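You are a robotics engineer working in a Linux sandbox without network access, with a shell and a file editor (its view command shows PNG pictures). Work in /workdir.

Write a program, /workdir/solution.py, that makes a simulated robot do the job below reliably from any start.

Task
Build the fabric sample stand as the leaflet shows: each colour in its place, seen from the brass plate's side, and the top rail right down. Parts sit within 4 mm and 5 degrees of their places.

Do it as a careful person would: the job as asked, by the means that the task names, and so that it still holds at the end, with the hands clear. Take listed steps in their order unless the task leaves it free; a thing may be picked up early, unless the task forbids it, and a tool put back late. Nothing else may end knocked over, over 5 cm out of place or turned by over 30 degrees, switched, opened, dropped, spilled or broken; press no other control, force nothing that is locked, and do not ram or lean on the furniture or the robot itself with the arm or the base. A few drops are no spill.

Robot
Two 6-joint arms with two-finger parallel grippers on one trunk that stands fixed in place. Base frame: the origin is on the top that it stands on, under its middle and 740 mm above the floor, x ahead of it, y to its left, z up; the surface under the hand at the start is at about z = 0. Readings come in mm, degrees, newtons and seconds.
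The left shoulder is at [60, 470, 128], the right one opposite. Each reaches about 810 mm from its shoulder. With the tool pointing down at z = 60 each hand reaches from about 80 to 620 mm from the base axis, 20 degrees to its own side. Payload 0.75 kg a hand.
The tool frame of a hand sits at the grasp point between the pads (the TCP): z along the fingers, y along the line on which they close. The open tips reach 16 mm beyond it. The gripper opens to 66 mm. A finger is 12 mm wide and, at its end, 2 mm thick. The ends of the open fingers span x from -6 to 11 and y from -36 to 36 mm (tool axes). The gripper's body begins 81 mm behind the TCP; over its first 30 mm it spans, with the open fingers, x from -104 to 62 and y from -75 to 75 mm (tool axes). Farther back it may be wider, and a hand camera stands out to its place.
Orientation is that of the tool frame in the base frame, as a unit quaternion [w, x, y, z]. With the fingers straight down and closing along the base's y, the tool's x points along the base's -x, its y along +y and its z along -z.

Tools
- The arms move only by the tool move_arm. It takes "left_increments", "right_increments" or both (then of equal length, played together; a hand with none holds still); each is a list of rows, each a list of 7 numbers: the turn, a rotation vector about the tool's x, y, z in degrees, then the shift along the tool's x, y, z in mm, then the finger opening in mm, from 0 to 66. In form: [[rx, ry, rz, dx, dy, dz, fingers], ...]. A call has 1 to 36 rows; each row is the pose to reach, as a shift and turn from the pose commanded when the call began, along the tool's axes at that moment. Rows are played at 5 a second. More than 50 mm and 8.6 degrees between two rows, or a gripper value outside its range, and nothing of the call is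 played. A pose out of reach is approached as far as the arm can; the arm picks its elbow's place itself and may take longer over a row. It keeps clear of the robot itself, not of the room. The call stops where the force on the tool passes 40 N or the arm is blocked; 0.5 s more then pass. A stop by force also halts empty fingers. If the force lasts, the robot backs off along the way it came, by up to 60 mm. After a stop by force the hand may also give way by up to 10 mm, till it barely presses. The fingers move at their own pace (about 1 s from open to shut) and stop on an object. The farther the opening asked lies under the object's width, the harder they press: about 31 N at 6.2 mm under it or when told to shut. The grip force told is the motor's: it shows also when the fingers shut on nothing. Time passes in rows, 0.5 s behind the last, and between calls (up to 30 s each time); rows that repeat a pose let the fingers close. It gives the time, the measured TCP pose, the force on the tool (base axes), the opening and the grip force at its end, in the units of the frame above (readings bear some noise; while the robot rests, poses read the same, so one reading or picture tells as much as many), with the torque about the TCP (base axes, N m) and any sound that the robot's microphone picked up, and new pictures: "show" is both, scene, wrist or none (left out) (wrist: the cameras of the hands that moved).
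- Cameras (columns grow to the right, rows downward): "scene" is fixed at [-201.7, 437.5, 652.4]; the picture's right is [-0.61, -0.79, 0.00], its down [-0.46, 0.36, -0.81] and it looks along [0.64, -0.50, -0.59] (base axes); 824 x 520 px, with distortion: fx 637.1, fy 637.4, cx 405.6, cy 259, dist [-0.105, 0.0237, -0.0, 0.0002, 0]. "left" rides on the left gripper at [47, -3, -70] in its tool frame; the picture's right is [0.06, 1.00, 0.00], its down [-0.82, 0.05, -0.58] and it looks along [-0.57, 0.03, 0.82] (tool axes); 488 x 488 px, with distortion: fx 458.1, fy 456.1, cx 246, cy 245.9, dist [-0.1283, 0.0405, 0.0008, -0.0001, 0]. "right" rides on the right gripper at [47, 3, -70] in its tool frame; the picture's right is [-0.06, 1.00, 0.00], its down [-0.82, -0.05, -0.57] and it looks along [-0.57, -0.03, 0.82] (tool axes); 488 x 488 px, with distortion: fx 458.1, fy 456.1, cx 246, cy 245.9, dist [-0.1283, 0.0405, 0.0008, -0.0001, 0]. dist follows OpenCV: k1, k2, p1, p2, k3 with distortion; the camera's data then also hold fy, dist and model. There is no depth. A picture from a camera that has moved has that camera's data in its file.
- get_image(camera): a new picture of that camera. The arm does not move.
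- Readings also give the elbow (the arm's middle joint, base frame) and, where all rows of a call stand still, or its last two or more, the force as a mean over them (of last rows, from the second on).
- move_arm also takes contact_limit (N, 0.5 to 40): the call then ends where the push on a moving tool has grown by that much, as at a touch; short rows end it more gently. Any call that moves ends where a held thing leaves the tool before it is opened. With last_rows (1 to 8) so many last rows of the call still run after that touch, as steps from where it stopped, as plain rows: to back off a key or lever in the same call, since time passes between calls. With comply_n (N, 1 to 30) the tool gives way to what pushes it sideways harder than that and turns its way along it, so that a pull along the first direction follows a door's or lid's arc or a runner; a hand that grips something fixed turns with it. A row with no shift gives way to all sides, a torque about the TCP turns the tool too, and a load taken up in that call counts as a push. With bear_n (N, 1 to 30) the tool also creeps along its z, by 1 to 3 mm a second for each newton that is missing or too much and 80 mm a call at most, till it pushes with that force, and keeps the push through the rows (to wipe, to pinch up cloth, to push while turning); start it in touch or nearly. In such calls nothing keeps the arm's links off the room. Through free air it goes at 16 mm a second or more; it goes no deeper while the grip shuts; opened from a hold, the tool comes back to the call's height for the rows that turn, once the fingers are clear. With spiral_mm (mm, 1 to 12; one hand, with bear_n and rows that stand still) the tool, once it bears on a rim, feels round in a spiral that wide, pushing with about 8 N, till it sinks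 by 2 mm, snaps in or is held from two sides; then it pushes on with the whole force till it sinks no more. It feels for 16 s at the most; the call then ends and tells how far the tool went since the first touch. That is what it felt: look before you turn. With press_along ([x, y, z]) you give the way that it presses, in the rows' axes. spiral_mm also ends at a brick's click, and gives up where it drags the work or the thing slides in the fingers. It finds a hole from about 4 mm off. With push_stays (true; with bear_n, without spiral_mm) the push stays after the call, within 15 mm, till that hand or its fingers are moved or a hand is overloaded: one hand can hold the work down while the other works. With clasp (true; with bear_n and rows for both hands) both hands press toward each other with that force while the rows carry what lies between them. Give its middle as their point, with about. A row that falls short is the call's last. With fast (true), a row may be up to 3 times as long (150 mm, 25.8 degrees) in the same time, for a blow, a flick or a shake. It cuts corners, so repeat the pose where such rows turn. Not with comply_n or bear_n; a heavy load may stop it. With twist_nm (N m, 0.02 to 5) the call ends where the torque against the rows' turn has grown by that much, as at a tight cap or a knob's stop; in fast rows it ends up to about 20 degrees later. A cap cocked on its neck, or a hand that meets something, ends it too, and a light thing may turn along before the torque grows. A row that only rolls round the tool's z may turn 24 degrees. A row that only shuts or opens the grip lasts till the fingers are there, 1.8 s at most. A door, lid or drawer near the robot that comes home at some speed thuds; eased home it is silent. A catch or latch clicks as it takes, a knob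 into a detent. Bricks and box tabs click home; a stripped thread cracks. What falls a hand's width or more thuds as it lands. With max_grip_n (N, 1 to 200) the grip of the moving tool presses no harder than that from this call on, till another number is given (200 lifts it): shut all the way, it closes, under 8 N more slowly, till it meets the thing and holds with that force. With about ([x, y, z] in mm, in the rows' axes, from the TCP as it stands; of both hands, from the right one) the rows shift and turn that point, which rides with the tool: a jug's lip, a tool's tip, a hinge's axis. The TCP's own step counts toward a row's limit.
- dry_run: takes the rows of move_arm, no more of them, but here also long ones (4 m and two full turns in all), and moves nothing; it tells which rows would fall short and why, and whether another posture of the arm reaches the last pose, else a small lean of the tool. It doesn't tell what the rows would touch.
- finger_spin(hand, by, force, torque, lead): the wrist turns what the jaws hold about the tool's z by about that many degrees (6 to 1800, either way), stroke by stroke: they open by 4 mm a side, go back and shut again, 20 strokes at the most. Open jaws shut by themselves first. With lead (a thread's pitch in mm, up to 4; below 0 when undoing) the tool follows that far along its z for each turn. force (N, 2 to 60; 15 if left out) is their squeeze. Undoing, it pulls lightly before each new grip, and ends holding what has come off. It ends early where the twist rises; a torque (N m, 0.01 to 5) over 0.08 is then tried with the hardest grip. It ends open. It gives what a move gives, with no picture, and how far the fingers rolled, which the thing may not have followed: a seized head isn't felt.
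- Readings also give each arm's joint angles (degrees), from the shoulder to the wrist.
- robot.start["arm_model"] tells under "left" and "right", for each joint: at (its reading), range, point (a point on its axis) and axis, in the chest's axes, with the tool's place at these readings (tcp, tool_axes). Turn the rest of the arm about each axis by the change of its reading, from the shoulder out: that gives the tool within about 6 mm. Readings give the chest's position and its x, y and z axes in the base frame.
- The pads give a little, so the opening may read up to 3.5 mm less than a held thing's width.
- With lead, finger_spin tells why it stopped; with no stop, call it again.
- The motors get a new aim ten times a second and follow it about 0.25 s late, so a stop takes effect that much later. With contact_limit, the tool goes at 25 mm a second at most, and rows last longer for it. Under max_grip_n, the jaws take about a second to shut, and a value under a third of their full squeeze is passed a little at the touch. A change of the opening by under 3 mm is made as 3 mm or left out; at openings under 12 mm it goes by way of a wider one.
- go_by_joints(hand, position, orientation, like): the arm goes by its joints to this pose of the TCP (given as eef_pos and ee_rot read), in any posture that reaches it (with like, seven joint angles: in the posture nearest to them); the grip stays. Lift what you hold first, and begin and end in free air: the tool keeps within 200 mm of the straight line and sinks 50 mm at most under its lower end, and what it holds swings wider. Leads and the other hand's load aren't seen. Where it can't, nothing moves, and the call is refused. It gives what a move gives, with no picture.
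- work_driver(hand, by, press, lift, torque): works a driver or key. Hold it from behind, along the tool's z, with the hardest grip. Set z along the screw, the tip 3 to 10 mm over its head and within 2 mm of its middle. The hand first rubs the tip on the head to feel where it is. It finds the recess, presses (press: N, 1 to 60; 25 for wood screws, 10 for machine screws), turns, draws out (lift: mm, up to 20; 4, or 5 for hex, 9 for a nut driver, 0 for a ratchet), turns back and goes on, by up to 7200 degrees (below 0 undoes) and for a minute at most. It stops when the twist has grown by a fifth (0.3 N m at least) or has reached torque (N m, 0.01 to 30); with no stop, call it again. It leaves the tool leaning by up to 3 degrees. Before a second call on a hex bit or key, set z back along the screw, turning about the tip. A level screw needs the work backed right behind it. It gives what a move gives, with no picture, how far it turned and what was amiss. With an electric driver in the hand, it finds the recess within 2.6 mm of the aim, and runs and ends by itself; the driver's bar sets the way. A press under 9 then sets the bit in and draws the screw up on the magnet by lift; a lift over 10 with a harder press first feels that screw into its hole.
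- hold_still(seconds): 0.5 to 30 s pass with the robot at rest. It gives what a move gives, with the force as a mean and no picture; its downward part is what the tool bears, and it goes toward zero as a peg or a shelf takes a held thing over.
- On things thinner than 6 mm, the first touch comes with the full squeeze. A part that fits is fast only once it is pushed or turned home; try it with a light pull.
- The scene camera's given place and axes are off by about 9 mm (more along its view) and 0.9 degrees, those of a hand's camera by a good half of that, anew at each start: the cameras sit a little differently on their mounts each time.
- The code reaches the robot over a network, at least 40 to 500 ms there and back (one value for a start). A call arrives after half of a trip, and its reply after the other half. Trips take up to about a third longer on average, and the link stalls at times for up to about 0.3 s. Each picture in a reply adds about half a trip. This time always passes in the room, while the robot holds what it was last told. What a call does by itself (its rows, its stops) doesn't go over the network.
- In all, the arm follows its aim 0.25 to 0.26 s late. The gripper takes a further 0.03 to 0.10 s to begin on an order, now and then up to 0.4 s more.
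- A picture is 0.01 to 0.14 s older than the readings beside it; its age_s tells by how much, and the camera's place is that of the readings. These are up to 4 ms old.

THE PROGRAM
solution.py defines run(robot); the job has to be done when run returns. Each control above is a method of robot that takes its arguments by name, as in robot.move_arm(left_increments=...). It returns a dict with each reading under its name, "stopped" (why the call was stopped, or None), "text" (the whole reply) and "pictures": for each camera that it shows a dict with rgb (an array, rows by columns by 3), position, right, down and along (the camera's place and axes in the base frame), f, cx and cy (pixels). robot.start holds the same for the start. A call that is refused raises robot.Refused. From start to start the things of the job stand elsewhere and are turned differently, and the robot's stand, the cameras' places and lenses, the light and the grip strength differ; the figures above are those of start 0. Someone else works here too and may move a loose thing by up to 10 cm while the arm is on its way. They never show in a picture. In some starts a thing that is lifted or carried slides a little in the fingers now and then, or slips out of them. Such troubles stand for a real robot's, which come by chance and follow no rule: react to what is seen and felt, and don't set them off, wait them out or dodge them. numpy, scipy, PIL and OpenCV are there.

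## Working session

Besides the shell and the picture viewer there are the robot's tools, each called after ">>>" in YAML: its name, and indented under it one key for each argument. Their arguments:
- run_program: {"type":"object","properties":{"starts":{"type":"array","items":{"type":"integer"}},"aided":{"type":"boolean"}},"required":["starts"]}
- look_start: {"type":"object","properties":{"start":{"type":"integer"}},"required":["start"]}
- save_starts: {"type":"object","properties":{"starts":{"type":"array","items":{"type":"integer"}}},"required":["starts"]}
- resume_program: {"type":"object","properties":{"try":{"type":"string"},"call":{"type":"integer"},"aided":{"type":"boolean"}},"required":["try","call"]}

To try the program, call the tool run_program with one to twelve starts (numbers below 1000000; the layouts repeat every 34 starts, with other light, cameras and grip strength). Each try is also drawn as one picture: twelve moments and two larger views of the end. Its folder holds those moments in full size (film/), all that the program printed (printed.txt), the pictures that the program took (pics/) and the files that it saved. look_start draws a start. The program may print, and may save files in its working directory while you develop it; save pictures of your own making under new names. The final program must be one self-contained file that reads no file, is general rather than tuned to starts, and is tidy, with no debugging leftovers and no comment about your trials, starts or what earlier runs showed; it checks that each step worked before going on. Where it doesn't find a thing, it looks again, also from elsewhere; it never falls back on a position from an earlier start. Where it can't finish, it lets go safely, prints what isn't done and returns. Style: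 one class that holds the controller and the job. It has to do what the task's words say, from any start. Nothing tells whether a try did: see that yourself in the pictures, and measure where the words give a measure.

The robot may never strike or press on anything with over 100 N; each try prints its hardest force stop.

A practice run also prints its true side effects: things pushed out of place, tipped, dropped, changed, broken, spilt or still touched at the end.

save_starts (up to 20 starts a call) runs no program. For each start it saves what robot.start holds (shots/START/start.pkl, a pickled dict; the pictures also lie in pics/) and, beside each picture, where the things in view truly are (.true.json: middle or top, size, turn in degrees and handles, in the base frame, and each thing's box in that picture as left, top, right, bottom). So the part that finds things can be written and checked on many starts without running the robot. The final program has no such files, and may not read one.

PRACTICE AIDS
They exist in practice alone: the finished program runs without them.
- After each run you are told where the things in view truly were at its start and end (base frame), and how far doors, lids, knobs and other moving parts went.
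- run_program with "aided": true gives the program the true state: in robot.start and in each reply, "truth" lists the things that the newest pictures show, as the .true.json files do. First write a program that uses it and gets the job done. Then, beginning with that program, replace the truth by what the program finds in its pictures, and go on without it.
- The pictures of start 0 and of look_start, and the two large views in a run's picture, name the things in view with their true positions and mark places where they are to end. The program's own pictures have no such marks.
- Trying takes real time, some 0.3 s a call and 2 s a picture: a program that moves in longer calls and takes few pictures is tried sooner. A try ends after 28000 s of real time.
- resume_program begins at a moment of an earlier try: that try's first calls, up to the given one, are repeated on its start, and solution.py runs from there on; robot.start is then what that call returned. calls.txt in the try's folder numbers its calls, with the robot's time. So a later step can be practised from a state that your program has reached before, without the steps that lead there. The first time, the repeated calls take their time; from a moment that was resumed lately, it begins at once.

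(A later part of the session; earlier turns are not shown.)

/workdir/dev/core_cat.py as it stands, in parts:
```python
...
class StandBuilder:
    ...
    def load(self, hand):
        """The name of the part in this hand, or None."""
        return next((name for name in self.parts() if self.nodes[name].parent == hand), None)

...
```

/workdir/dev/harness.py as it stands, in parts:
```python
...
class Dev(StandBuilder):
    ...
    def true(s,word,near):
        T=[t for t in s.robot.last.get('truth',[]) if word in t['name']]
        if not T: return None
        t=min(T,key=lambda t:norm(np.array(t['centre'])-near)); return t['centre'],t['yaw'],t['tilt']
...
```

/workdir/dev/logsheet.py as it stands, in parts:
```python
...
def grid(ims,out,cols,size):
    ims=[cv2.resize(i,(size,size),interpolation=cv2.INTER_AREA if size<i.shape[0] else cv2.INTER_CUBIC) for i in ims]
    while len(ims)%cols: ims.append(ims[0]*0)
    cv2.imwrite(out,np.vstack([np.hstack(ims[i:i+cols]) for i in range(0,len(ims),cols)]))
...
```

```bash
cd /workdir && cat src/d_motion.py src/e_survey.py
```

```text
    # ------------------------------------------------------------------ moving

    def load(self, hand):
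        """The name of the part in this hand, or None."""
        return next((name for name in self.parts() if self.nodes[name].parent == hand), None)

    def obstacles(self, hand, skip=()):
        """The shapes that this hand must keep clear of, the other arm included."""
        other = OTHER[hand]
        fixed = [(self.shape(name), self.pose(name)) for name in self.parts()
                 if name not in skip and name != self.load(hand)]
        fixed += [(self.shapes["robot"], np.eye(4)), (self.shapes["link"], links(other, self.joints(other))[2])]
        if "base" in self.nodes:
            fixed.append((self.shapes["backdrop"], self.pose("base")))
        return fixed + self.hand_bodies(self.pose(other), self.arms[other].opening)

    def room(self, hand, path, fixed):
        """The free space around the hand, its load and its forearm along a path of joint angles."""
        movers = self.hand_bodies(np.eye(4), max(self.arms[hand].gap, self.arms[hand].opening))
        load = self.load(hand)
        if load:
            movers.append((self.shape(load), inv(self.pose(hand)) @ self.pose(load)))
        frames = np.array([links(hand, q) for q in path])
        return np.minimum(separation(movers, frames[:, 5], fixed),
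                          separation([(self.shapes["link"], np.eye(4))], frames[:, 2], fixed))

    def sync(self, hand):
        """Ties the command to a known pose; rows are only ever relative to the last command."""
        arm = self.arms[hand]
        aim = forward(hand, arm.q + arm.leads.mean(0))
        self.read(self.robot.go_by_joints(
            hand=hand, position=aim[:3, 3].tolist(), like=np.insert(arm.q, 2, 0).tolist(),
            orientation=np.roll(Rotation.from_matrix(aim[:3, :3]).as_quat(), 1).tolist()))
        arm.aim, arm.synced = aim, True

    def follow(self, hand, path, learn=True, **options):
        """Runs through these true joint angles, leading each joint by its friction. False if stopped."""
        arm, each = self.arms[hand], np.arange(6)
        offsets, before = self.joints(hand) - arm.q, arm.q
        turned, aims = before.copy(), [arm.aim]
        for q in [*path, path[-1]] - offsets:
            moved = np.abs(q - turned) > 0.04
            arm.way[moved], turned[moved] = (q > turned)[moved], q[moved]
            command = q + arm.leads[arm.way, each]
            start, step = aims[-1], coords(inv(aims[-1]) @ forward(hand, command))
            count = int(max(norm(step[:3]) / 48, norm(step[3:]) / 8.3)) + 1
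            aims += [start @ frame(step * (k + 1) / count) for k in range(count)]
        for first in range(1, len(aims), 36):
            batch = aims[first:first + 36]
            rows = [[*np.roll(coords(inv(arm.aim) @ aim), 3).tolist(), arm.gap] for aim in batch]
            reply = self.read(self.robot.move_arm(**{hand + "_increments": rows}, **options))
            arm.aim = batch[-1]
            if reply["stopped"] or "reach" in reply["text"]:
                arm.aim, arm.synced = forward(hand, arm.q + arm.leads[arm.way, each]), False
                return False
        if learn:
            miss = (q - arm.q).clip(-1, 1)
            miss *= (np.abs(arm.q - before) > 0.1) | (miss * (2 * arm.way - 1) > 0)
            arm.leads[arm.way, each] += miss * (0.4, 0.7, 0.6, 0.4, 0.4, 0.4)
            arm.leads[1 - arm.way, each] += miss * (0.3, 0.0, 0.2, 0.35, 0.3, 0.3)
        return True

    def straight(self, hand, start, goal, step=8.0):
        """The joint angles along a straight line that slows toward its end, or None if out of range."""
        move = coords(inv(start) @ goal)
        count = int(max(norm(move[:3]) / step, norm(move[3:]) / 4)) + 1
        shares = 1 - np.linspace(1, 0, count + 1)[1:] ** 1.4
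        path = [inverse(hand, start @ frame(move * share), REACH + 8) for share in shares]
        return None if any(q is None for q in path) else path

    def slide(self, hand, goal, step=8.0, **options):
        path = self.straight(hand, self.pose(hand), goal, step)
        return path is not None and self.follow(hand, path, **options)

    def trim(self, hand, goal, tip, within, tries=6):
        """Corrects the pose, mainly with the light joints, till a point of the tool is over its goal."""
        def misfit(q):
            pose = forward(hand, q)
            return np.r_[(put(pose, tip) - put(goal, tip)) / (within, within, 2.5), coords(pose @ inv(goal))[3:] / 0.8]

        for _ in range(tries):
            q = self.joints(hand)
            if np.abs(misfit(q)).max() < 1:
                return
            rates = slope(misfit, q)
            costs = np.diag(1 / np.square([1, 0.4, 0.3, 1, 1, 1]))
            self.follow(hand, [q - np.linalg.solve(rates.T @ rates + costs, rates.T @ misfit(q))])

    def route(self, hand, goal):
        """A free path of joint angles to the goal, if need be by way of raised postures, or None."""
        start, fixed = self.joints(hand), self.obstacles(hand)
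        ends = self.room(hand, [start, goal], fixed)
        for attempt in range(120):
            vias = []
            if attempt:
                lift = np.array([0, -1, -0.3, 0, 0.6, 0]) * self.random.uniform(4, 12 + attempt / 2, (2, 1))
                shares = np.sort(self.random.uniform(-0.3, 1.3, (2, 1)).clip(0, 1), 0)
                vias = start + (goal - start) * shares + lift + self.random.normal(0, attempt / 8, (2, 6))
                vias = vias.clip(LOWEST + 2, HIGHEST - 2)
            path = [start]
            for a, b in itertools.pairwise([start, *vias, goal]):
                count = int(norm((b - a) * (2, 2, 1.5, 1, 1, 1)) / 6) + 1
                path += list(np.linspace(a, b, count + 1)[1:])
            path = np.array(path)
            run = np.r_[0, np.cumsum(norm(np.diff(path, axis=0) * (2, 2, 1.5, 1, 1, 1), axis=1))]
            needed = np.minimum(ends[0] - 2 + 0.5 * run, ends[1] - 2 + 0.5 * (run[-1] - run)).clip(None, 25)
            if (self.room(hand, path, fixed) >= needed).all():
                shares = np.linspace(0, 1, int(run[-1] / 6) + 3)[1:]
                eased = run[-1] * (0.3 * shares + 0.7 * shares ** 2 * (3 - 2 * shares))
                return np.stack([np.interp(eased, run, column) for column in path.T], 1)
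        return None

    def travel(self, hand, goal):
        """Goes to these joint angles through free air."""
        if not self.arms[hand].synced:
            self.sync(hand)
        path = self.route(hand, goal)
        return path is not None and self.follow(hand, path)

    def fingers(self, hand, gap):
        self.arms[hand].gap = float(gap)
        self.read(self.robot.move_arm(**{hand + "_increments": [[0, 0, 0, 0, 0, 0, float(gap)]] * 2}))

    def vantage(self, hand, points, distance, heading, dip, roll=0.0, floor=0.0):
        """Joint angles from which the hand's camera sees these points, about this far and this way."""
        arm, fixed = self.arms[hand], self.obstacles(hand)
        mount = inv(self.pose(hand)) @ self.pose(hand + " eye")
        now, offsets = arm.q, self.joints(hand) - arm.q
        changes = self.random.normal(0, 1, (400, 6)) * np.linspace(0, 2.5, 400)[:, None]
        best, least, judged = None, np.inf, 0
        for change in changes[np.argsort(norm(changes, axis=1))]:
            far, yaw, pitch, spin, *aside = (distance, heading, dip, roll, 0, 8) + change * (30, 15, 7, 25, 4, 4)
            eye = (shift(*np.mean(points, 0)) @ turn(2, yaw) @ turn(1, 90 + pitch) @ shift(z=-far)
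                   @ turn(2, 90 + spin) @ turn(1, aside[0]) @ turn(0, -aside[1]))
            tool = eye @ inv(mount)
            q = inverse(hand, tool, REACH - 10)
            if q is None or tool[2, 3] < floor or self.room(hand, [q], fixed)[0] < 30:
                continue
            arm.q = q - offsets
            cost = 1 - self.visible(arm.lens, points, 15).mean() + 0.03 * norm(change)
            arm.q, judged = now, judged + 1
            if cost < least:
                best, least = q, cost
            if least <= 0.03 * norm(change) + 1e-6 or judged > 40:
                break
        return best

    def look(self, hand, points, distance, heading, dip, roll=0.0, floor=0.0):
        """Takes the hand to a vantage on these points and returns its view, or None."""
        q = self.vantage(hand, points, distance, heading, dip, roll, floor)
        return self.view(hand) if q is not None and self.travel(hand, q) else None

    # ------------------------------------------------------------------ finding things

    def heading(self, hand, point):
        """The direction from the hand's shoulder to a point."""
        return math.degrees(math.atan2(point[1] - SIDE[hand] * SHOULDER[1], point[0] - SHOULDER[0]))

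    def corners(self, name, grow=0.0):
        shape = self.shape(name)
        return put(self.pose(name), slab(*np.c_[shape.low - grow, shape.high + grow][:2], shape.high[2]))

    def family(self, name):
        """A thing and the parts that stand in it."""
        return [name] + [part for part in self.parts() if self.nodes[part].parent == name]

    def park(self, hand):
        return self.travel(hand, inverse(hand, shift(250, 380 * SIDE[hand], 290) @ down(-20 * SIDE[hand], 10)))

    def spot(self, view, name, tint, around, radius, yaws, rests=(np.eye(4),), doubt=5.0):
        """Seeks a thing on the table in one picture and moves it to its best match; tells how good that is."""
        node, names = self.nodes[name], self.family(name)
        kept = node.parent, node.local, self.state.copy(), self.spread.copy()
        self.attach(name, None, shift(z=-999), np.zeros(6))
        found = [entry for rest in rests for entry in self.sweep(view, node.kind, tint, rest, around, radius, yaws)]
        best, outcome = 0.0, kept
        for score, pose in sorted(found, key=lambda entry: -entry[0])[:4]:
            self.state, self.spread = kept[2].copy(), kept[3].copy()
            level = np.abs(pose[2, :3]) > 0.7
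            self.attach(name, None, pose, np.r_[np.where(level, 0.4, doubt), np.where(level, 4, 0.08)])
            merit = score * self.fit(view, names)[name] ** 2
            if merit > best:
                best, outcome = merit, (None, pose, self.state, self.spread)
        node.parent, node.local, self.state, self.spread = outcome
        return best

    def find(self, hand, name, tint, spots, yaws, doubt=5.0):
        """Looks over these spots in turn till the thing is seen whole. False if it is not found."""
        for place in spots:
            points = np.array([[*place[:2], 0.0]])
            for _ in range(3):
                view = self.look(hand, points, 430, self.heading(hand, points.mean(0)), 62, floor=215)
                if view is None:
                    break
                merit = self.spot(view, name, tint, points.mean(0), 200, yaws, doubt=doubt)
                if merit < 0.15:
                    break
                points = self.corners(name, 8)
                if merit > 0.3 and self.visible(view, points + (0, 0, 1)).sum() >= 3:
                    return True
        return False

    def calibrate(self, hand):
        """Views the base with the wrist in very different postures, which shows the joints' offsets."""
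        for along, distance, swing, dip, roll in ((0, 400, 0, 58, 0), (30, 300, 40, 50, 45), (60, 290, -35, 68, -55),
                                                  (0, 300, 0, 32, 0), (40, 280, 45, 60, -60), (40, 330, 0, 75, 120)):
            points = put(self.pose("base"), np.array([[0, SIDE[hand] * along + y, BASE_TOP + 1] for y in (-60, 0, 60)]))
            view = self.look(hand, points, distance, self.heading(hand, points[1]) + SIDE[hand] * swing, dip,
                             SIDE[hand] * roll, floor=190)
            if view:
                self.fit(view, ["base"], 0.6)

    def survey(self):
        """Finds the base, calibrates both arms on it, and finds the racks and the rail."""
        away, still = shift(z=-999), np.zeros(6)
        for hand in sorted(SIDE, key=lambda hand: SIDE[hand] * self.pose(hand)[1, 3]):
            self.park(hand)
        self.attach("base", None, away, still, "base")
        if not self.find("right", "base", "dark wood", [(320, -50), (300, -200), (300, 50)], range(-30, 31, 3), 25):
            return False
        for hand in ("right", "left"):
            self.calibrate(hand)
            rack = hand + " rack"
            self.attach(rack, None, away, still, "tile rack")
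            for k in range(4):
                self.attach(f"{hand} tile {k}", rack, shift(RACK_PITCH * (k - 1.5), 0, 6), (0.7, 1, 0.3, 0.3, 1, 1.5), "tile")
            spots = [(x, y * SIDE[hand]) for x, y in ((270, 270), (160, 270), (360, 320), (270, 150))]
            if not self.find(hand, rack, "grey", spots, range(-90, 90, 4)):
                return False
            if hand == "right":
                self.attach("rail", None, away, still, "rail")
                if not self.find(hand, "rail", "dark wood", [(440, -200), (440, -350), (420, -50)], range(-45, 46, 3)):
                    return False
            else:
                self.attach("post rack", None, away, still, "post rack")
                for k in range(5):
                    self.attach(f"post {k}", "post rack", shift(0, RACK_PITCH * (k - 2), 8), (0.6, 0.6, 0.3, 0.4, 0.4, 1.5), "post")
                if not self.find(hand, "post rack", "grey", [(490, 240), (480, 350), (480, 130)], range(-60, 61, 3)):
                    return False
            self.park(hand)
        return True
```

```bash
cd /workdir && cat dev/mk.sh dev/harness.py dev/s2.py dev/vs.py dev/off.py
```

```text
#!/bin/bash
# usage: mk.sh script.py [run call]
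cd /workdir; cat src/[a-z]_*.py > solution.py
if [ -n "$2" ]; then echo "RESUME='/workdir/runs/$2/state_$3.pkl'; CALL0=$3" >> solution.py; else echo "RESUME=None; CALL0=0" >> solution.py; fi
cat dev/harness.py $1 >> solution.py; python3 -m py_compile solution.py

import pickle, time, os, copy, traceback
np.set_printoptions(suppress=True,linewidth=200,precision=2)
class Tap:
    def __init__(s,robot): s.r=robot; s.start=robot.start; s.Refused=robot.Refused; s.n=CALL0; s.last=robot.start; s.truth={}
    def __getattr__(s,k):
        f=getattr(s.r,k)
        def g(**kw):
            r=f(**kw); s.n+=1; s.last=r; return r
        return g
class Dev(StandBuilder):
    def __init__(s,robot):
        s.out=open('out.txt','w',buffering=1); s.nv=0; s.t0=time.process_time(); os.makedirs('v',exist_ok=True); s.moves=[]
        if RESUME:
            s.robot=Tap(robot); s.shapes=make_shapes(); vars(s).update(pickle.load(open(RESUME,'rb'))); s.read(robot.start)
        else: super().__init__(Tap(robot))
    def log(s,*a): print(f"[{s.robot.n} t{s.robot.last.get('t',0):.0f} c{time.process_time()-s.t0:.0f}]",*a,file=s.out)
    def dump(s): return {k:copy.deepcopy(v) for k,v in vars(s).items() if k not in('robot','shapes','out','t0','moves','rgb','nv')}
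    def mark(s,tag):
        pickle.dump(s.dump(),open(f'state_{s.robot.n}.pkl','wb')); s.log('MARK',tag)
    def view(s,hand):
        v=super().view(hand); s.nv+=1; v.n=s.nv; v.rgb=s.robot.last['pictures'][hand]['rgb']; v.k=0
        pickle.dump((hand,s.robot.last,s.dump()),open(f'v/{s.nv:03d}.pkl','wb')); return v
    def draw(b,view,names,text):
        im=np.ascontiguousarray(view.rgb[:,:,::-1]); s=b.outline(view,names)
        if len(s.owner):
            _,px,n,_=b.linearise(view,s); t,f=b.edges_near(view,px,n,2); g=f&(norm(t-px,axis=1)<1)
            for p,k,r in zip(px,g,s.rim): cv2.circle(im,tuple(int(v) for v in p*16),18,((0,255,0) if r else (255,255,0)) if k else ((0,0,255) if r else (255,0,255)),-1,cv2.LINE_AA,4)
        im=im[::-1,::-1].copy(); cv2.putText(im,f'{view.n} {text}',(5,22),0,0.7,(0,0,255),2); cv2.imwrite(f'v/{view.n:03d}.jpg',im)
    def fit(s,view,names,*a,**k):
        m0=inv(s.pose(view.eye))@s.pose(names[0]); r=super().fit(view,names,*a,**k)
        if not getattr(s,'quiet',0):
            s.log('fit',view.n,view.eye[0],{k:round(float(v),2) for k,v in r.items()},coords(inv(m0)@inv(s.pose(view.eye))@s.pose(names[0])).round(1)); s.draw(view,names,f'{view.eye[0]} {names[0]} {r[names[0]]:.2f}')
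        return r
    def spot(s,view,name,*a,**k):
        s.quiet=1; r=super().spot(view,name,*a,**k); s.quiet=0; s.log('spot',view.n,name,round(r,2),coords(s.pose(name)).round(1)); s.draw(view,s.family(name),f'{name} {r:.2f}'); return r
    def follow(s,hand,path,**k):
        q0=s.joints(hand); r=super().follow(hand,path,**k); a=s.arms[hand]; s.moves.append((hand,q0,path[-1],s.joints(hand),a.leads.copy(),a.way.copy(),len(path)))
        if not r: s.log('STOPPED',hand,s.robot.last['stopped'],[l for l in s.robot.last['text'].split('\n') if 'reach' in l],s.robot.last[hand+'_ft_force'])
        return r
    def route(s,hand,goal):
        r=super().route(hand,goal)
        if r is None: s.log('NO ROUTE',hand,s.joints(hand),goal)
        return r
    def vantage(s,hand,*a,**k):
        r=super().vantage(hand,*a,**k)
        if r is None: s.log('NO VANTAGE',hand,a)
        return r
    def true(s,word,near):
        T=[t for t in s.robot.last.get('truth',[]) if word in t['name']]
        if not T: return None
        t=min(T,key=lambda t:norm(np.array(t['centre'])-near)); return t['centre'],t['yaw'],t['tilt']
def run(robot):
    b=Dev(robot)
    try: script(b)
    except Exception: b.log(traceback.format_exc()); raise
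    finally: pickle.dump(b.moves,open('moves.pkl','wb'))
def err(b,name,seat):
    return coords(inv(b.pose('base')@seat)@b.pose(name)).round(1)
def script(b):
    if not RESUME: b.survey(); b.mark('survey')
    h,o='left','right'
    for name,k in(('post 0',2),('post 1',1)):
        grip=shift(0,0,128)@down(0,25); seat=shift(0,PITCH*k,SOCKET_FLOOR)
        b.travel(h,inverse(h,b.pose(name)@shift(z=15)@grip@shift(z=-45)))
        b.fit(b.view(h),b.family('post rack'))
        b.fingers(h,31); goal=b.pose(name)@grip
        b.slide(h,goal@shift(z=-38)); b.trim(h,goal@shift(z=-38),np.zeros(3),1.0); b.slide(h,goal); b.log('at grip',coords(inv(goal)@b.pose(h))); b.trim(h,goal,np.zeros(3),1.0); b.log('trimmed',coords(inv(goal)@b.pose(h)))
        b.fingers(h,0); b.log('closed',coords(inv(goal)@b.pose(h)),b.arms[h].opening,b.robot.last[h+'_grip_force'])
        b.attach(name,h,inv(b.pose(h))@b.pose(name),(1,1,1,1,2,2))
        b.slide(h,shift(z=35)@b.pose(h),step=4); b.log('lifted',b.arms[h].opening)
        b.fit(b.view(h),[name],0.2); b.log('in hand',coords(grip@inv(b.pose(h))@b.pose(name)))
        def tool(up): return b.pose('base')@seat@shift(z=up)@inv(b.pose(name))@b.pose(h)
        b.travel(h,inverse(h,tool(45)))
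        P=put(b.pose('base')@seat,np.array([[-14,-14,z] for z in(25,60,110)],float))
        v=b.look(o,P,300,55,25); b.fit(v,b.family('base')); b.fit(v,[name]); b.fit(b.view(h),[name],0.2); b.log('in hand',coords(grip@inv(b.pose(h))@b.pose(name)),np.sqrt(np.diag(b.spread))[b.nodes[name].slot],b.true('post',b.pose(name)[:3,3]+[0,0,73]),put(b.pose(name),np.array([0,0,73.])))
        b.mark('hover')
        tip=(inv(b.pose(h))@b.pose(name))[:3,3]
        b.slide(h,tool(26),step=5); b.log('above',err(b,name,seat)); b.trim(h,tool(26),tip,0.5); b.log('trimmed',err(b,name,seat))
        v=b.view(o); b.fit(v,b.family('base')); b.fit(v,[name]); b.log('seen',err(b,name,seat)); tip=(inv(b.pose(h))@b.pose(name))[:3,3]; b.trim(h,tool(26),tip,0.5); b.log('trimmed',err(b,name,seat))
        b.slide(h,tool(13),step=3,learn=False); b.log('in',err(b,name,seat),b.robot.last[h+'_ft_force'])
        v=b.view(o); b.fit(v,b.family('base')); b.fit(v,[name]); b.log('seen',err(b,name,seat))
        if err(b,name,seat)[2]>18: return
        b.slide(h,tool(-3),step=3,learn=False); b.log('down',err(b,name,seat),b.robot.last[h+'_ft_force'])
        b.fingers(h,32); b.attach(name,'base',seat,(.5,.5,3,.5,.5,1.5)); b.slide(h,b.pose(h)@shift(z=-45))
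        v=b.view(o); b.fit(v,b.family('base')); b.log('stands',err(b,name,seat),b.true('post',b.pose(name)[:3,3]+[0,0,73])); b.fingers(h,66)
import sys,glob,cv2; sys.path.insert(0,'dev'); from logsheet import grid
run,cols,size=sys.argv[1],int(sys.argv[2]),int(sys.argv[3]); F=sorted(glob.glob(f'runs/{run}/v/*.jpg'))
if len(sys.argv)>4:
    N=[]
    for a in sys.argv[4:]: N+=list(range(int(a.split('-')[0]),int(a.split('-')[-1])+1))
    F=[f for f in F if int(f.split('/')[-1][:3]) in N]
grid([cv2.imread(f) for f in F],'dev/a.png',cols,size)
import sys,pickle,time,glob,json
sys.path.insert(0,'dev'); from logsheet import grid as sheet
src=''.join(open(f).read() for f in sorted(glob.glob('src/[a-z]_*.py')))
exec(compile(src,'core','exec'),globals()); open('dev/core_cat.py','w').write(src)
np.set_printoptions(suppress=True,linewidth=200,precision=2)
class Fake:
    def __init__(s,start): s.start=start; s.next=None
    def move_arm(s,**kw): return s.next
    def set(s,q,r,gap={}):
        s.next=dict(r)
        for h in SIDE:
            m=forward(h,q[h]); s.next.update({h+'_eef_pos':m[:3,3],h+'_ee_rot':np.roll(Rotation.from_matrix(m[:3,:3]).as_quat(),1),h+'_joint angles':np.insert(q[h],2,0),h+'_opening':gap.get(h,66)})
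def draw(b,view,names,rgb,scale=1,text=''):
    im=cv2.resize(rgb[:,:,::-1],None,fx=scale,fy=scale,interpolation=cv2.INTER_CUBIC)
    s=b.outline(view,names)
    if len(s.owner):
        _,px,n,_=b.linearise(view,s); t,f=b.edges_near(view,px,n,2); g=f&(norm(t-px,axis=1)<1)
        for p,k,r in zip(px,g,s.rim): cv2.circle(im,tuple(int(v) for v in ((p+.5)*scale-.5)*16),18,((0,255,0) if r else (255,255,0)) if k else ((0,0,255) if r else (255,0,255)),-1,cv2.LINE_AA,4)
    im=im[::-1,::-1].copy(); cv2.putText(im,text,(5,22),0,0.7,(0,0,255),2); return im
def wire(b,view,bodies,rgb,scale=2,gamma=0.6):
    im=cv2.resize((255*(rgb[:,:,::-1]/255.)**gamma).astype(np.uint8),None,fx=scale,fy=scale,interpolation=cv2.INTER_CUBIC)
    for sh,pose in bodies:
        P=np.vstack([sh.points+sh.along*k*sh.step/4 for k in(-2,-1,0,1)]); P=put(inv(b.pose(view.eye))@pose,P); P=P[P[:,2]>5]
        for p in project(view,P): cv2.circle(im,tuple(int(v) for v in ((p+.5)*scale-.5)*16),10,(0,255,0),-1,cv2.LINE_AA,4)
    return im[::-1,::-1].copy()
```

View /workdir/start0/pics/000_scene.png

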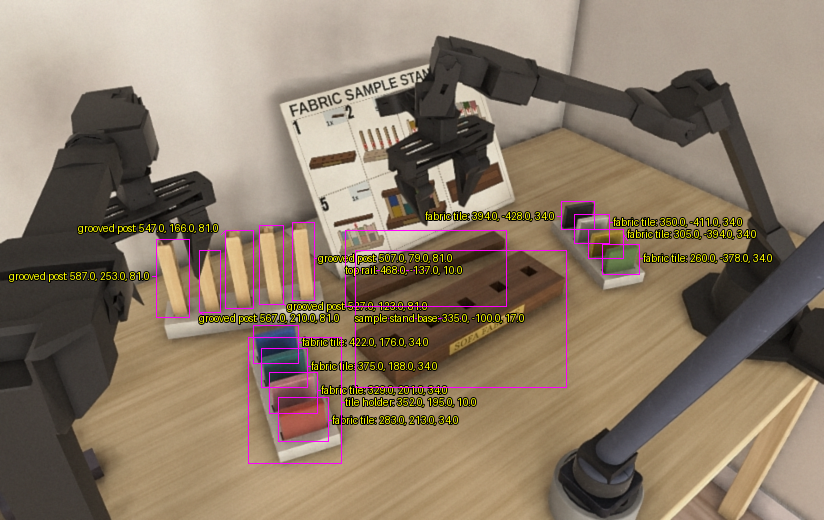

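```bash
cd /workdir && cat runs/014_start3/out.txt; ls runs/014_start3 runs/014_start3/film; cat runs/012_start3/out.txt; cat shots/3/pics/000_scene.true.json | head -c 3000
```

```text
[50 t153 c0] fit 1 l {'post rack': 1.0, 'post 0': 0.93, 'post 1': 0.78, 'post 2': 1.0, 'post 3': 0.0, 'post 4': 0.0} [-1.6 -0.8  1.  -0.1  0.1  0. ]
[54 t160 c0] at grip [-0.24  0.07  0.04  0.36 -0.19 -0.09]
[54 t160 c0] trimmed [-0.24  0.07  0.04  0.36 -0.19 -0.09]
[55 t161 c0] closed [ 0.64  1.03  2.01 -0.02  0.07  0.03] 18.7 32.9
[56 t164 c0] lifted 18.7
[57 t165 c1] fit 2 l {'post 0': 0.92} [-0.5 -0.1  0.2 -0.7 -0.4  0.7]
[57 t165 c1] in hand [-0.54 -1.11  2.24 -0.69 -0.43  0.59]
[60 t177 c1] fit 3 r {'base': 0.9} [-0.3 -0.3 -0.8 -0.   0.1  0. ]
[60 t177 c2] fit 3 r {'post 0': 0.89} [ 1.6 -0.5  0.2 -0.1 -0.4  0.2]
[61 t178 c2] fit 4 l {'post 0': 0.92} [-0.2  0.1 -0.   0.   0.1 -0. ]
[61 t178 c2] in hand [ 0.22 -1.17  2.1  -0.67 -0.73  0.71] [0.35 0.45 0.38 0.19 0.13 0.46] ([287.0, 136.0, 126.0], -90.0, 1) [291.41 133.97 127.69]
[61 t178 c2] MARK hover
[62 t180 c2] above [ 0.3  0.7 25.6  0.3  0.   0.1]
[63 t181 c2] trimmed [ 0.4  0.  25.2  0.1  0.1  0.2]
[64 t182 c2] fit 5 r {'base': 0.92} [-0.1 -0.  -0.4 -0.   0.   0. ]
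[64 t182 c2] fit 5 r {'post 0': 0.89} [ 0.6 -0.3 -0.1 -0.1 -0.2  0.1]
[64 t182 c2] seen [ 1.  -0.2 25.2  0.1 -0.1  0.3]
[66 t185 c2] trimmed [-0.5  0.3 25.3  0.2 -0.  -0. ]
[67 t187 c2] in [-0.7 -0.3 14.  -0.   0.1 -0. ] [-0.2, -3.0, 6.5]
[68 t188 c2] fit 6 r {'base': 0.93} [ 0.  -0.2 -0.4 -0.   0.   0. ]
[68 t188 c2] fit 6 r {'post 0': 1.0} [-0.1  0.2  0.   0.   0.   0.1]
[68 t188 c2] seen [-0.4  0.  13.6  0.   0.1  0.1]
[69 t190 c2] down [ 2.8 -1.3  1.9 -0.4 -0.4  0. ] [0.8, -3.6, 11.6]
[72 t195 c2] fit 7 r {'base': 0.9, 'post 0': 1.0} [-0.  -0.1 -0.3 -0.   0.   0. ]
[72 t195 c2] stands [-0.4  0.3  0.9 -0.4 -0.4  1.3] ([285.0, 136.0, 85.0], -90.0, 0)
[75 t203 c2] fit 8 l {'post rack': 1.0, 'post 1': 0.97, 'post 2': 0.76, 'post 3': 0.88, 'post 4': 0.0} [-0.6 -0.2  0.2  0.   0.  -0. ]
[78 t208 c3] at grip [ 0.18 -0.04  0.48  0.14  0.04 -0.01]
[78 t208 c3] trimmed [ 0.18 -0.04  0.48  0.14  0.04 -0.01]
[79 t210 c3] closed [-0.36  0.61  0.75  0.   -0.14  0.09] 18.7 32.8
[80 t212 c3] lifted 18.7
[81 t213 c3] fit 9 l {'post 1': 0.94} [-0.7  0.   0.1 -0.4  0.1  0.5]
[81 t213 c3] in hand [-1.62 -0.62  0.58 -0.45  0.24  0.59]
[84 t222 c3] fit 10 r {'base': 0.74, 'post 0': 1.0} [ 0.1  0.1  0.2  0.  -0.   0. ]
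[84 t222 c3] fit 10 r {'post 1': 0.96} [ 1.  -0.1  0.2 -0.1 -0.4  0.1]
[85 t223 c4] fit 11 l {'post 1': 0.92} [-0.1  0.1  0.   0.   0.   0.1]
[85 t223 c4] in hand [-1.03 -0.58  0.59 -0.46 -0.04  0.77] [0.34 0.41 0.34 0.18 0.13 0.43] ([287.0, 69.0, 127.0], -91.0, 0) [291.94  67.01 127.97]
[85 t223 c4] MARK hover
[86 t225 c4] above [-1.  -1.1 24.6  0.1  0.3  0.4]
[88 t228 c4] trimmed [-0.  -0.3 23.8  0.3  0.1 -0.2]
[89 t228 c4] fit 12 r {'base': 0.77, 'post 0': 1.0} [ 0.2  0.1  0.2  0.  -0.   0. ]
[89 t228 c4] fit 12 r {'post 1': 0.95} [ 0.7 -0.3 -0.1 -0.1 -0.2  0.1]
[89 t228 c4] seen [ 0.6 -1.2 24.6  0.1 -0.1 -0.1]
[95 t236 c4] trimmed [-1.5  0.4 25.2  0.2  0.3 -0.1]
[96 t238 c4] in [ 0.1 -0.9 15.2 -0.  -0.1 -0. ] [1.4, -2.4, 5.5]
[97 t239 c4] fit 13 r {'base': 0.75, 'post 0': 0.97} [-0.1  0.1 -0.1 -0.   0.   0. ]
[97 t239 c4] fit 13 r {'post 1': 1.0} [-0.5  0.4  0.1  0.1  0.1  0.1]
[97 t239 c4] seen [-0.3 -0.6 15.   0.   0.   0. ]
[98 t241 c4] down [ 1.6 -1.6  1.6 -0.2 -0.3 -0.1] [0.9, -5.7, 10.1]
[101 t246 c4] fit 14 r {'base': 0.73, 'post 0': 1.0, 'post 1': 0.95} [-0.1  0.  -0.1 -0.   0.   0. ]
[101 t246 c4] stands [-0.3  0.2  0.9 -0.4 -0.4  1.2] ([285.0, 68.0, 85.0], -90.0, 0)
runs/014_start3:
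calls.txt
film
film.png
moves.pkl
out.txt
pics
printed.txt
solution.py
state_61.pkl
state_85.pkl
v

runs/014_start3/film:
00_142s.png
01_152s.png
02_161s.png
03_161s.png
04_176s.png
05_187s.png
06_202s.png
07_213s.png
08_225s.png
09_225s.png
10_238s.png
11_247s.png
[6 t15 c1] spot 1 base 0.62 [281.4  -3.3  -0.   -0.    0.    2. ]
[8 t20 c3] spot 2 base 0.59 [281.5  -2.7  -0.1  -0.   -0.    2.4]
[10 t24 c3] fit 3 r {'base': 0.99} [ 0.5  0.1 -0.1 -0.  -0.1 -0. ]
[12 t28 c3] fit 4 r {'base': 0.93} [ 3.3 -1.4 -1.6 -0.4  0.1 -0.2]
[14 t34 c3] fit 5 r {'base': 1.0} [-1.2 -1.3 -0.9  0.3 -0.  -0. ]
[16 t40 c3] fit 6 r {'base': 0.98} [-0.5  0.1 -0.7  0.   0.1  0.1]
[18 t46 c4] fit 7 r {'base': 0.86} [-2.  -0.8 -0.9 -0.2  0.2  0. ]
[21 t58 c4] fit 8 r {'base': 0.94} [-0.4  0.8  0.4  0.1  0.  -0. ]
[23 t65 c6] spot 9 right rack 0.58 [ 283.7 -279.3    0.2    0.    -0.   -32.8]
[25 t72 c7] spot 10 rail 0.76 [ 428.7 -186.6    0.1    0.    -0.    -2.7]
[28 t84 c7] fit 11 l {'base': 1.0} [ 13.1  20.  -11.2   1.8   0.4   5.4]
[30 t89 c8] fit 12 l {'base': 0.9} [ 5.6  1.4  0.4 -0.1 -0.1  0. ]
[32 t94 c8] fit 13 l {'base': 1.0} [-0.9 -0.1  0.1  0.3 -0.  -0.2]
[34 t101 c8] fit 14 l {'base': 0.95} [ 0.7  0.4 -1.3 -0.2  0.3  0.1]
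[36 t106 c9] fit 15 l {'base': 0.76} [-3.7  2.  -1.9 -0.   0.4 -0. ]
[39 t117 c9] fit 16 l {'base': 0.89} [-1.4 -0.6  0.4 -0.2  0.1  0.1]
[41 t125 c10] spot 17 left rack 0.67 [267.3 240.7   0.1  -0.   -0.   -5.3]
[43 t132 c12] spot 18 post rack 0.64 [475.2 294.4   0.4   0.    0.   -6. ]
[45 t137 c14] spot 19 post rack 0.68 [475.3 294.3   0.1   0.    0.   -6.1]
[47 t142 c17] spot 20 post rack 0.68 [475.3 294.3   0.2   0.    0.   -6. ]
[48 t148 c17] True
[48 t148 c17] MARK survey
[48 t148 c17] left arm [ 0.2   0.21 -0.34  0.52 -1.88 -5.22] [0.1  0.12 0.13 0.07 0.11 0.51]
[48 t148 c17] right arm [-0.23 -0.09 -0.02 -0.03 -1.2   1.42] [0.1  0.13 0.15 0.07 0.11 0.51]
[48 t148 c17] left eye [-0.53 -0.52 -8.48  0.27 -0.18 -0.07] [0.61 0.49 0.55 0.1  0.29 0.4 ]
[48 t148 c17] right eye [ 2.17  3.62 -2.57  0.36  0.17  0.12] [0.56 0.47 0.6  0.09 0.29 0.4 ]
{"time_s": 0.0, "things": [{"name": "grooved post", "centre": [477.0, 391.0, 81.0], "size": [20.0, 22.0, 146.0], "yaw": -96.0, "tilt": 0, "foot_top_z": [8.0, 154.0]}, {"name": "grooved post", "centre": [472.0, 344.0, 81.0], "size": [20.0, 22.0, 146.0], "yaw": -96.0, "tilt": 0, "foot_top_z": [8.0, 154.0]}, {"name": "grooved post", "centre": [468.0, 296.0, 81.0], "size": [20.0, 22.0, 146.0], "yaw": -96.0, "tilt": 0, "foot_top_z": [8.0, 154.0], "box": [241, 264, 273, 334]}, {"name": "grooved post", "centre": [463.0, 248.0, 81.0], "size": [20.0, 22.0, 146.0], "yaw": -96.0, "tilt": 0, "foot_top_z": [8.0, 154.0], "box": [271, 251, 300, 321]}, {"name": "grooved post", "centre": [458.0, 200.0, 81.0], "size": [20.0, 22.0, 146.0], "yaw": -96.0, "tilt": 0, "foot_top_z": [8.0, 154.0], "box": [300, 239, 326, 308]}, {"name": "fabric tile", "centre": [259.0, -265.0, 34.0], "size": [57.0, 12.0, 57.0], "yaw": -123.0, "tilt": 0, "foot_top_z": [6.0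, 63.0], "box": [579, 225, 615, 249]}, {"name": "fabric tile", "centre": [284.0, 239.0, 34.0], "size": [57.0, 12.0, 57.0], "yaw": -95.0, "tilt": 0, "foot_top_z": [6.0, 63.0], "box": [342, 357, 381, 399]}, {"name": "fabric tile", "centre": [188.0, 248.0, 34.0], "size": [57.0, 12.0, 57.0], "yaw": -95.0, "tilt": 0, "foot_top_z": [6.0, 63.0], "box": [378, 405, 418, 449]}, {"name": "fabric tile", "centre": [340.0, -317.0, 34.0], "size": [57.0, 12.0, 57.0], "yaw": -123.0, "tilt": 0, "foot_top_z": [6.0, 63.0], "box": [564, 190, 598, 214]}, {"name": "fabric tile", "centre": [332.0, 235.0, 34.0], "size": [57.0, 12.0, 57.0], "yaw": -95.0, "tilt": 0, "foot_top_z": [6.0, 63.0], "box": [325, 336, 363, 376]}, {"name": "fabric tile", "centre": [299.0, -291.0, 34.0], "size": [57.0, 12.0, 57.0], "yaw": -123.0, "tilt": 0, "foot_top_z": [6.0, 63.0], "box": [571, 207, 606, 232]}, {"name": "fabric tile", "centre": [219.0, -239.0, 34.0], "size": [57.0, 12.0, 57.0], "yaw": -123.0, "tilt": 0, "foot_top_z": [6.0, 63.0], "box": [587, 243, 625, 268]}, {"name": "fabric tile", "centre": [236.0, 243.0, 34.0], "size": [57.0, 12.0, 57.0], "yaw": -95.0, "tilt": 0, "foot_top_z": [6.0, 63.0], "box": [360, 381, 398, 422]}, {"name": "top rail", "centre": [424.0, -185.0, 10.0], "size": [306.0, 34.0, 20.0], "yaw": -93.0, "tilt": 0, "foot_top_z": [0.0, 20.0], "box": [430, 183, 562, 263]}, {"name": "tile holder", "centre": [279.0, -278.0, 10.0], "size": [78.0, 190.0, 20.0], "yaw": -123.0, "tilt": 0, "foot_top_z": [0.0, 20.0], "box": [554, 204, 629, 282]}, {"name": "post holder", "centre": [468.0, 296.0, 14.0], "size": [240.0, 60.0, 28.0], "yaw": -96.0, "tilt": 0, "foot_top_z": [0.0, 28.0], "box": [186, 287, 341, 361]}]}
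```

```bash
cd /workdir && cat > dev/layouts.py <<'EOF'
import json,glob,numpy as np,pickle
L={}
for s in range(34):
    T=[]
    for f in glob.glob(f'shots/{s}/pics/*.true.json'):
        for t in json.load(open(f))['things']:
            if not any(u['name']==t['name'] and u['centre']==t['centre'] for u in T): T.append(t)
    L[s]=T
if __name__=='__main__':
  for s,T in L.items():
    def f(n): return ' '.join(f"({t['centre'][0]:.0f},{t['centre'][1]:.0f},{t['yaw']:.0f})" for t in T if n in t['name'])
    print(s,'B',f('base'),'R',f('rail'),'P',f('post holder'),'T',f('tile holder'),len([t for t in T if 'fabric tile' in t['name']]),len([t for t in T if 'grooved' in t['name']]))
  print(set(t['name'] for T in L.values() for t in T))
EOF
python3 dev/layouts.py; ls pics
```

```text
0 B (335,-100,-90) R (468,-137,85) P  T (352,195,-105) 8 5
1 B (335,-100,-90) R (451,-226,-87) P  T (252,144,-88) 8 3
2 B  R (453,-282,-97) P  T  8 5
3 B  R (424,-185,-93) P (468,296,-96) T (279,-278,-123) 8 5
4 B (335,-100,-90) R (466,-249,-91) P  T (306,168,-113) 8 5
5 B  R (478,-161,-90) P  T (255,-329,-114) 8 5
6 B  R (445,-167,-83) P  T (283,-315,-94) 8 5
7 B  R (460,-322,-87) P  T (286,-358,-89) 8 5
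8 B  R (476,-272,-91) P  T  8 5
9 B  R (462,-221,-86) P  T (299,-324,-112) (306,204,-75) 8 5
10 B  R (433,-305,-88) P  T (268,158,-87) 8 5
11 B  R (483,-236,-91) P  T (333,-338,-66) 8 5
12 B  R (451,-236,-100) P  T (237,-349,-95) (276,252,-100) 6 5
13 B  R (452,-145,-80) P (526,273,-117) T  7 5
14 B  R (464,-265,-83) P  T (265,-282,-87) (323,206,-96) 8 5
15 B  R (445,-143,-100) P  T (252,-340,-106) (264,251,-107) 8 5
16 B  R (431,-219,-91) P  T (290,-263,-74) 8 5
17 B  R (480,-255,-90) P  T (344,-340,-107) 8 5
18 B  R (462,-194,-79) P  T (299,-363,-83) 8 5
19 B  R (458,-359,89) P  T (310,-323,-100) 8 5
20 B  R (460,-281,-91) P  T (283,-358,-114) 8 5
21 B  R (474,-152,-87) P  T (316,-254,-88) 8 5
22 B (335,-50,-90) R (449,-245,-97) P  T  8 5
23 B  R (439,-301,94) P  T (277,-357,-100) 8 5
24 B  R (422,-154,93) P  T (264,-301,-118) 8 5
25 B  R (481,-221,-90) P  T (349,-347,-85) 8 5
26 B  R (406,-115,-96) P  T  8 5
27 B  R (460,-236,-92) P  T (243,-354,-105) 8 5
28 B  R (446,-263,-94) P  T (301,-301,-82) (249,242,-100) 8 5
29 B  R (425,-239,-87) P  T  8 5
30 B  R (443,-309,-96) P  T (240,-361,-79) 8 5
31 B  R (464,-138,-83) P  T (231,-348,-86) (275,238,-104) 8 5
32 B  R (391,-83,-94) P  T  8 5
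33 B  R (460,-178,-78) P  T (290,-309,-82) 8 5
{'grooved post', 'model drawer', 'tile holder', 'fabric tile', 'model vase', 'top rail', 'post holder', 'model window', 'sample stand leaflet', 'sample stand base'}
```

View /workdir/runs/014_start3/film.png

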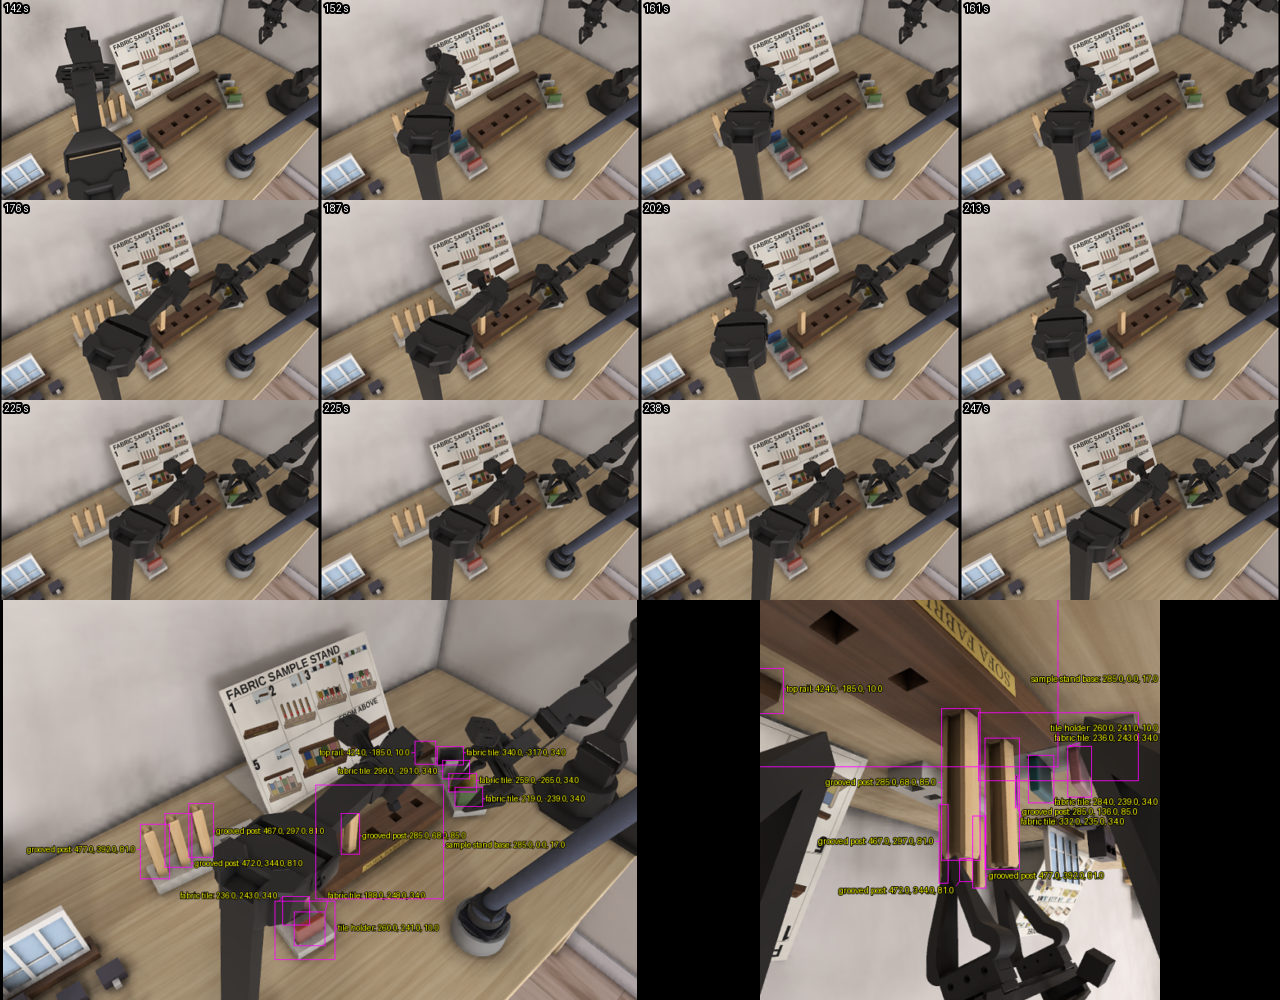

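```bash
cd /workdir && cat dev/bases.py && python3 dev/bases.py | head -50; ls runs/004_start0/pics runs/005_start0/pics runs/007_start0/pics | head -60
```

```text
import pickle, numpy as np, cv2, json
def proj(p,X):
    R=np.array([p['right'],p['down'],p['along']]); 
    K=np.array([[p['f'],0,p['cx']],[0,p['fy'],p['cy']],[0,0,1]])
    Xc=(X-p['position'])@R.T
    return cv2.projectPoints(Xc,np.zeros(3),np.zeros(3),K,p['dist'])[0].reshape(-1,2)
out={}
for s in range(34):
    d=pickle.load(open(f'shots/{s}/start.pkl','rb'))
    p=d['pictures']['scene']
    xs,ys=np.meshgrid(np.arange(450,150,-2.),np.arange(300,-350,-2.),indexing='ij')
    X=np.stack([xs.ravel(),ys.ravel(),0*xs.ravel()+34],1)
    uv=proj(p,X).astype(np.float32).reshape(xs.shape+(2,))
    im=cv2.remap(p['rgb'],uv[...,0],uv[...,1],cv2.INTER_LINEAR).astype(np.float32)
    g=np.log(im[...,0]+5)
    T=np.zeros((20,160),np.float32)
    for k in range(-2,3): T[5:16,int(80+k*33.5-5):int(80+k*33.5+6)]=-1
    T-=T.mean()
    m=cv2.matchTemplate(g,T,cv2.TM_CCOEFF_NORMED); i,j=np.unravel_index(m.argmax(),m.shape)
    out[s]=(xs[i+10,0],ys[0,j+80]); print(s,out[s][0],out[s][1],round(float(m.max()),2),end=' | ')
0 328.0 -88.0 0.89 | 1 332.0 -96.0 0.88 | 2 304.0 -58.0 0.87 | 3 286.0 4.0 0.84 | 4 334.0 -106.0 0.43 | 5 336.0 -66.0 0.84 | 6 332.0 -50.0 0.86 | 7 346.0 -46.0 0.85 | 8 326.0 -30.0 0.86 | 9 334.0 -58.0 0.87 | 10 334.0 -94.0 0.86 | 11 354.0 -66.0 0.4 | 12 342.0 -30.0 0.75 | 13 334.0 -4.0 0.28 | 14 336.0 -52.0 0.87 | 15 334.0 -52.0 0.89 | 16 266.0 -2.0 0.83 | 17 330.0 -38.0 0.89 | 18 338.0 -56.0 0.85 | 19 340.0 -40.0 0.87 | 20 316.0 -44.0 0.85 | 21 346.0 -4.0 0.7 | 22 336.0 -54.0 0.28 | 23 330.0 -42.0 0.87 | 24 274.0 -6.0 0.84 | 25 342.0 -42.0 0.85 | 26 280.0 14.0 0.85 | 27 316.0 -46.0 0.83 | 28 332.0 -42.0 0.89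 | 29 300.0 -6.0 0.84 | 30 346.0 -52.0 0.85 | 31 336.0 -70.0 0.81 | 32 306.0 -14.0 0.83 | 33 330.0 -48.0 0.86 | runs/004_start0/pics:
000_left.json
000_left.png
000_right.json
000_right.png
000_scene.json
000_scene.png
001_right.json
001_right.png
002_right.json
002_right.png
003_right.json
003_right.png
004_right.json
004_right.png
006_right.json
006_right.png
007_right.json
007_right.png
008_right.json
008_right.png
009_right.json
009_right.png
011_right.json
011_right.png
012_left.json
012_left.png
013_left.json
013_left.png
014_left.json
014_left.png
016_left.json
016_left.png
016_scene.json
016_scene.png

runs/005_start0/pics:
000_left.json
000_left.png
000_right.json
000_right.png
000_scene.json
000_scene.png

runs/007_start0/pics:
000_left.json
000_left.png
000_right.json
000_right.png
000_scene.json
000_scene.png
```

```bash
cd /workdir && python3 - <<'EOF'
import cv2,glob,sys
sys.path.insert(0,'dev'); from logsheet import grid
F=sorted(glob.glob('runs/004_start0/pics/0*_right.png'))[1:]+sorted(glob.glob('runs/004_start0/pics/0*_left.png'))[1:]
grid([cv2.imread(f)[::-1,::-1].copy() for f in F],'dev/a.png',4,440)
EOF
```

```text
(no output)
```

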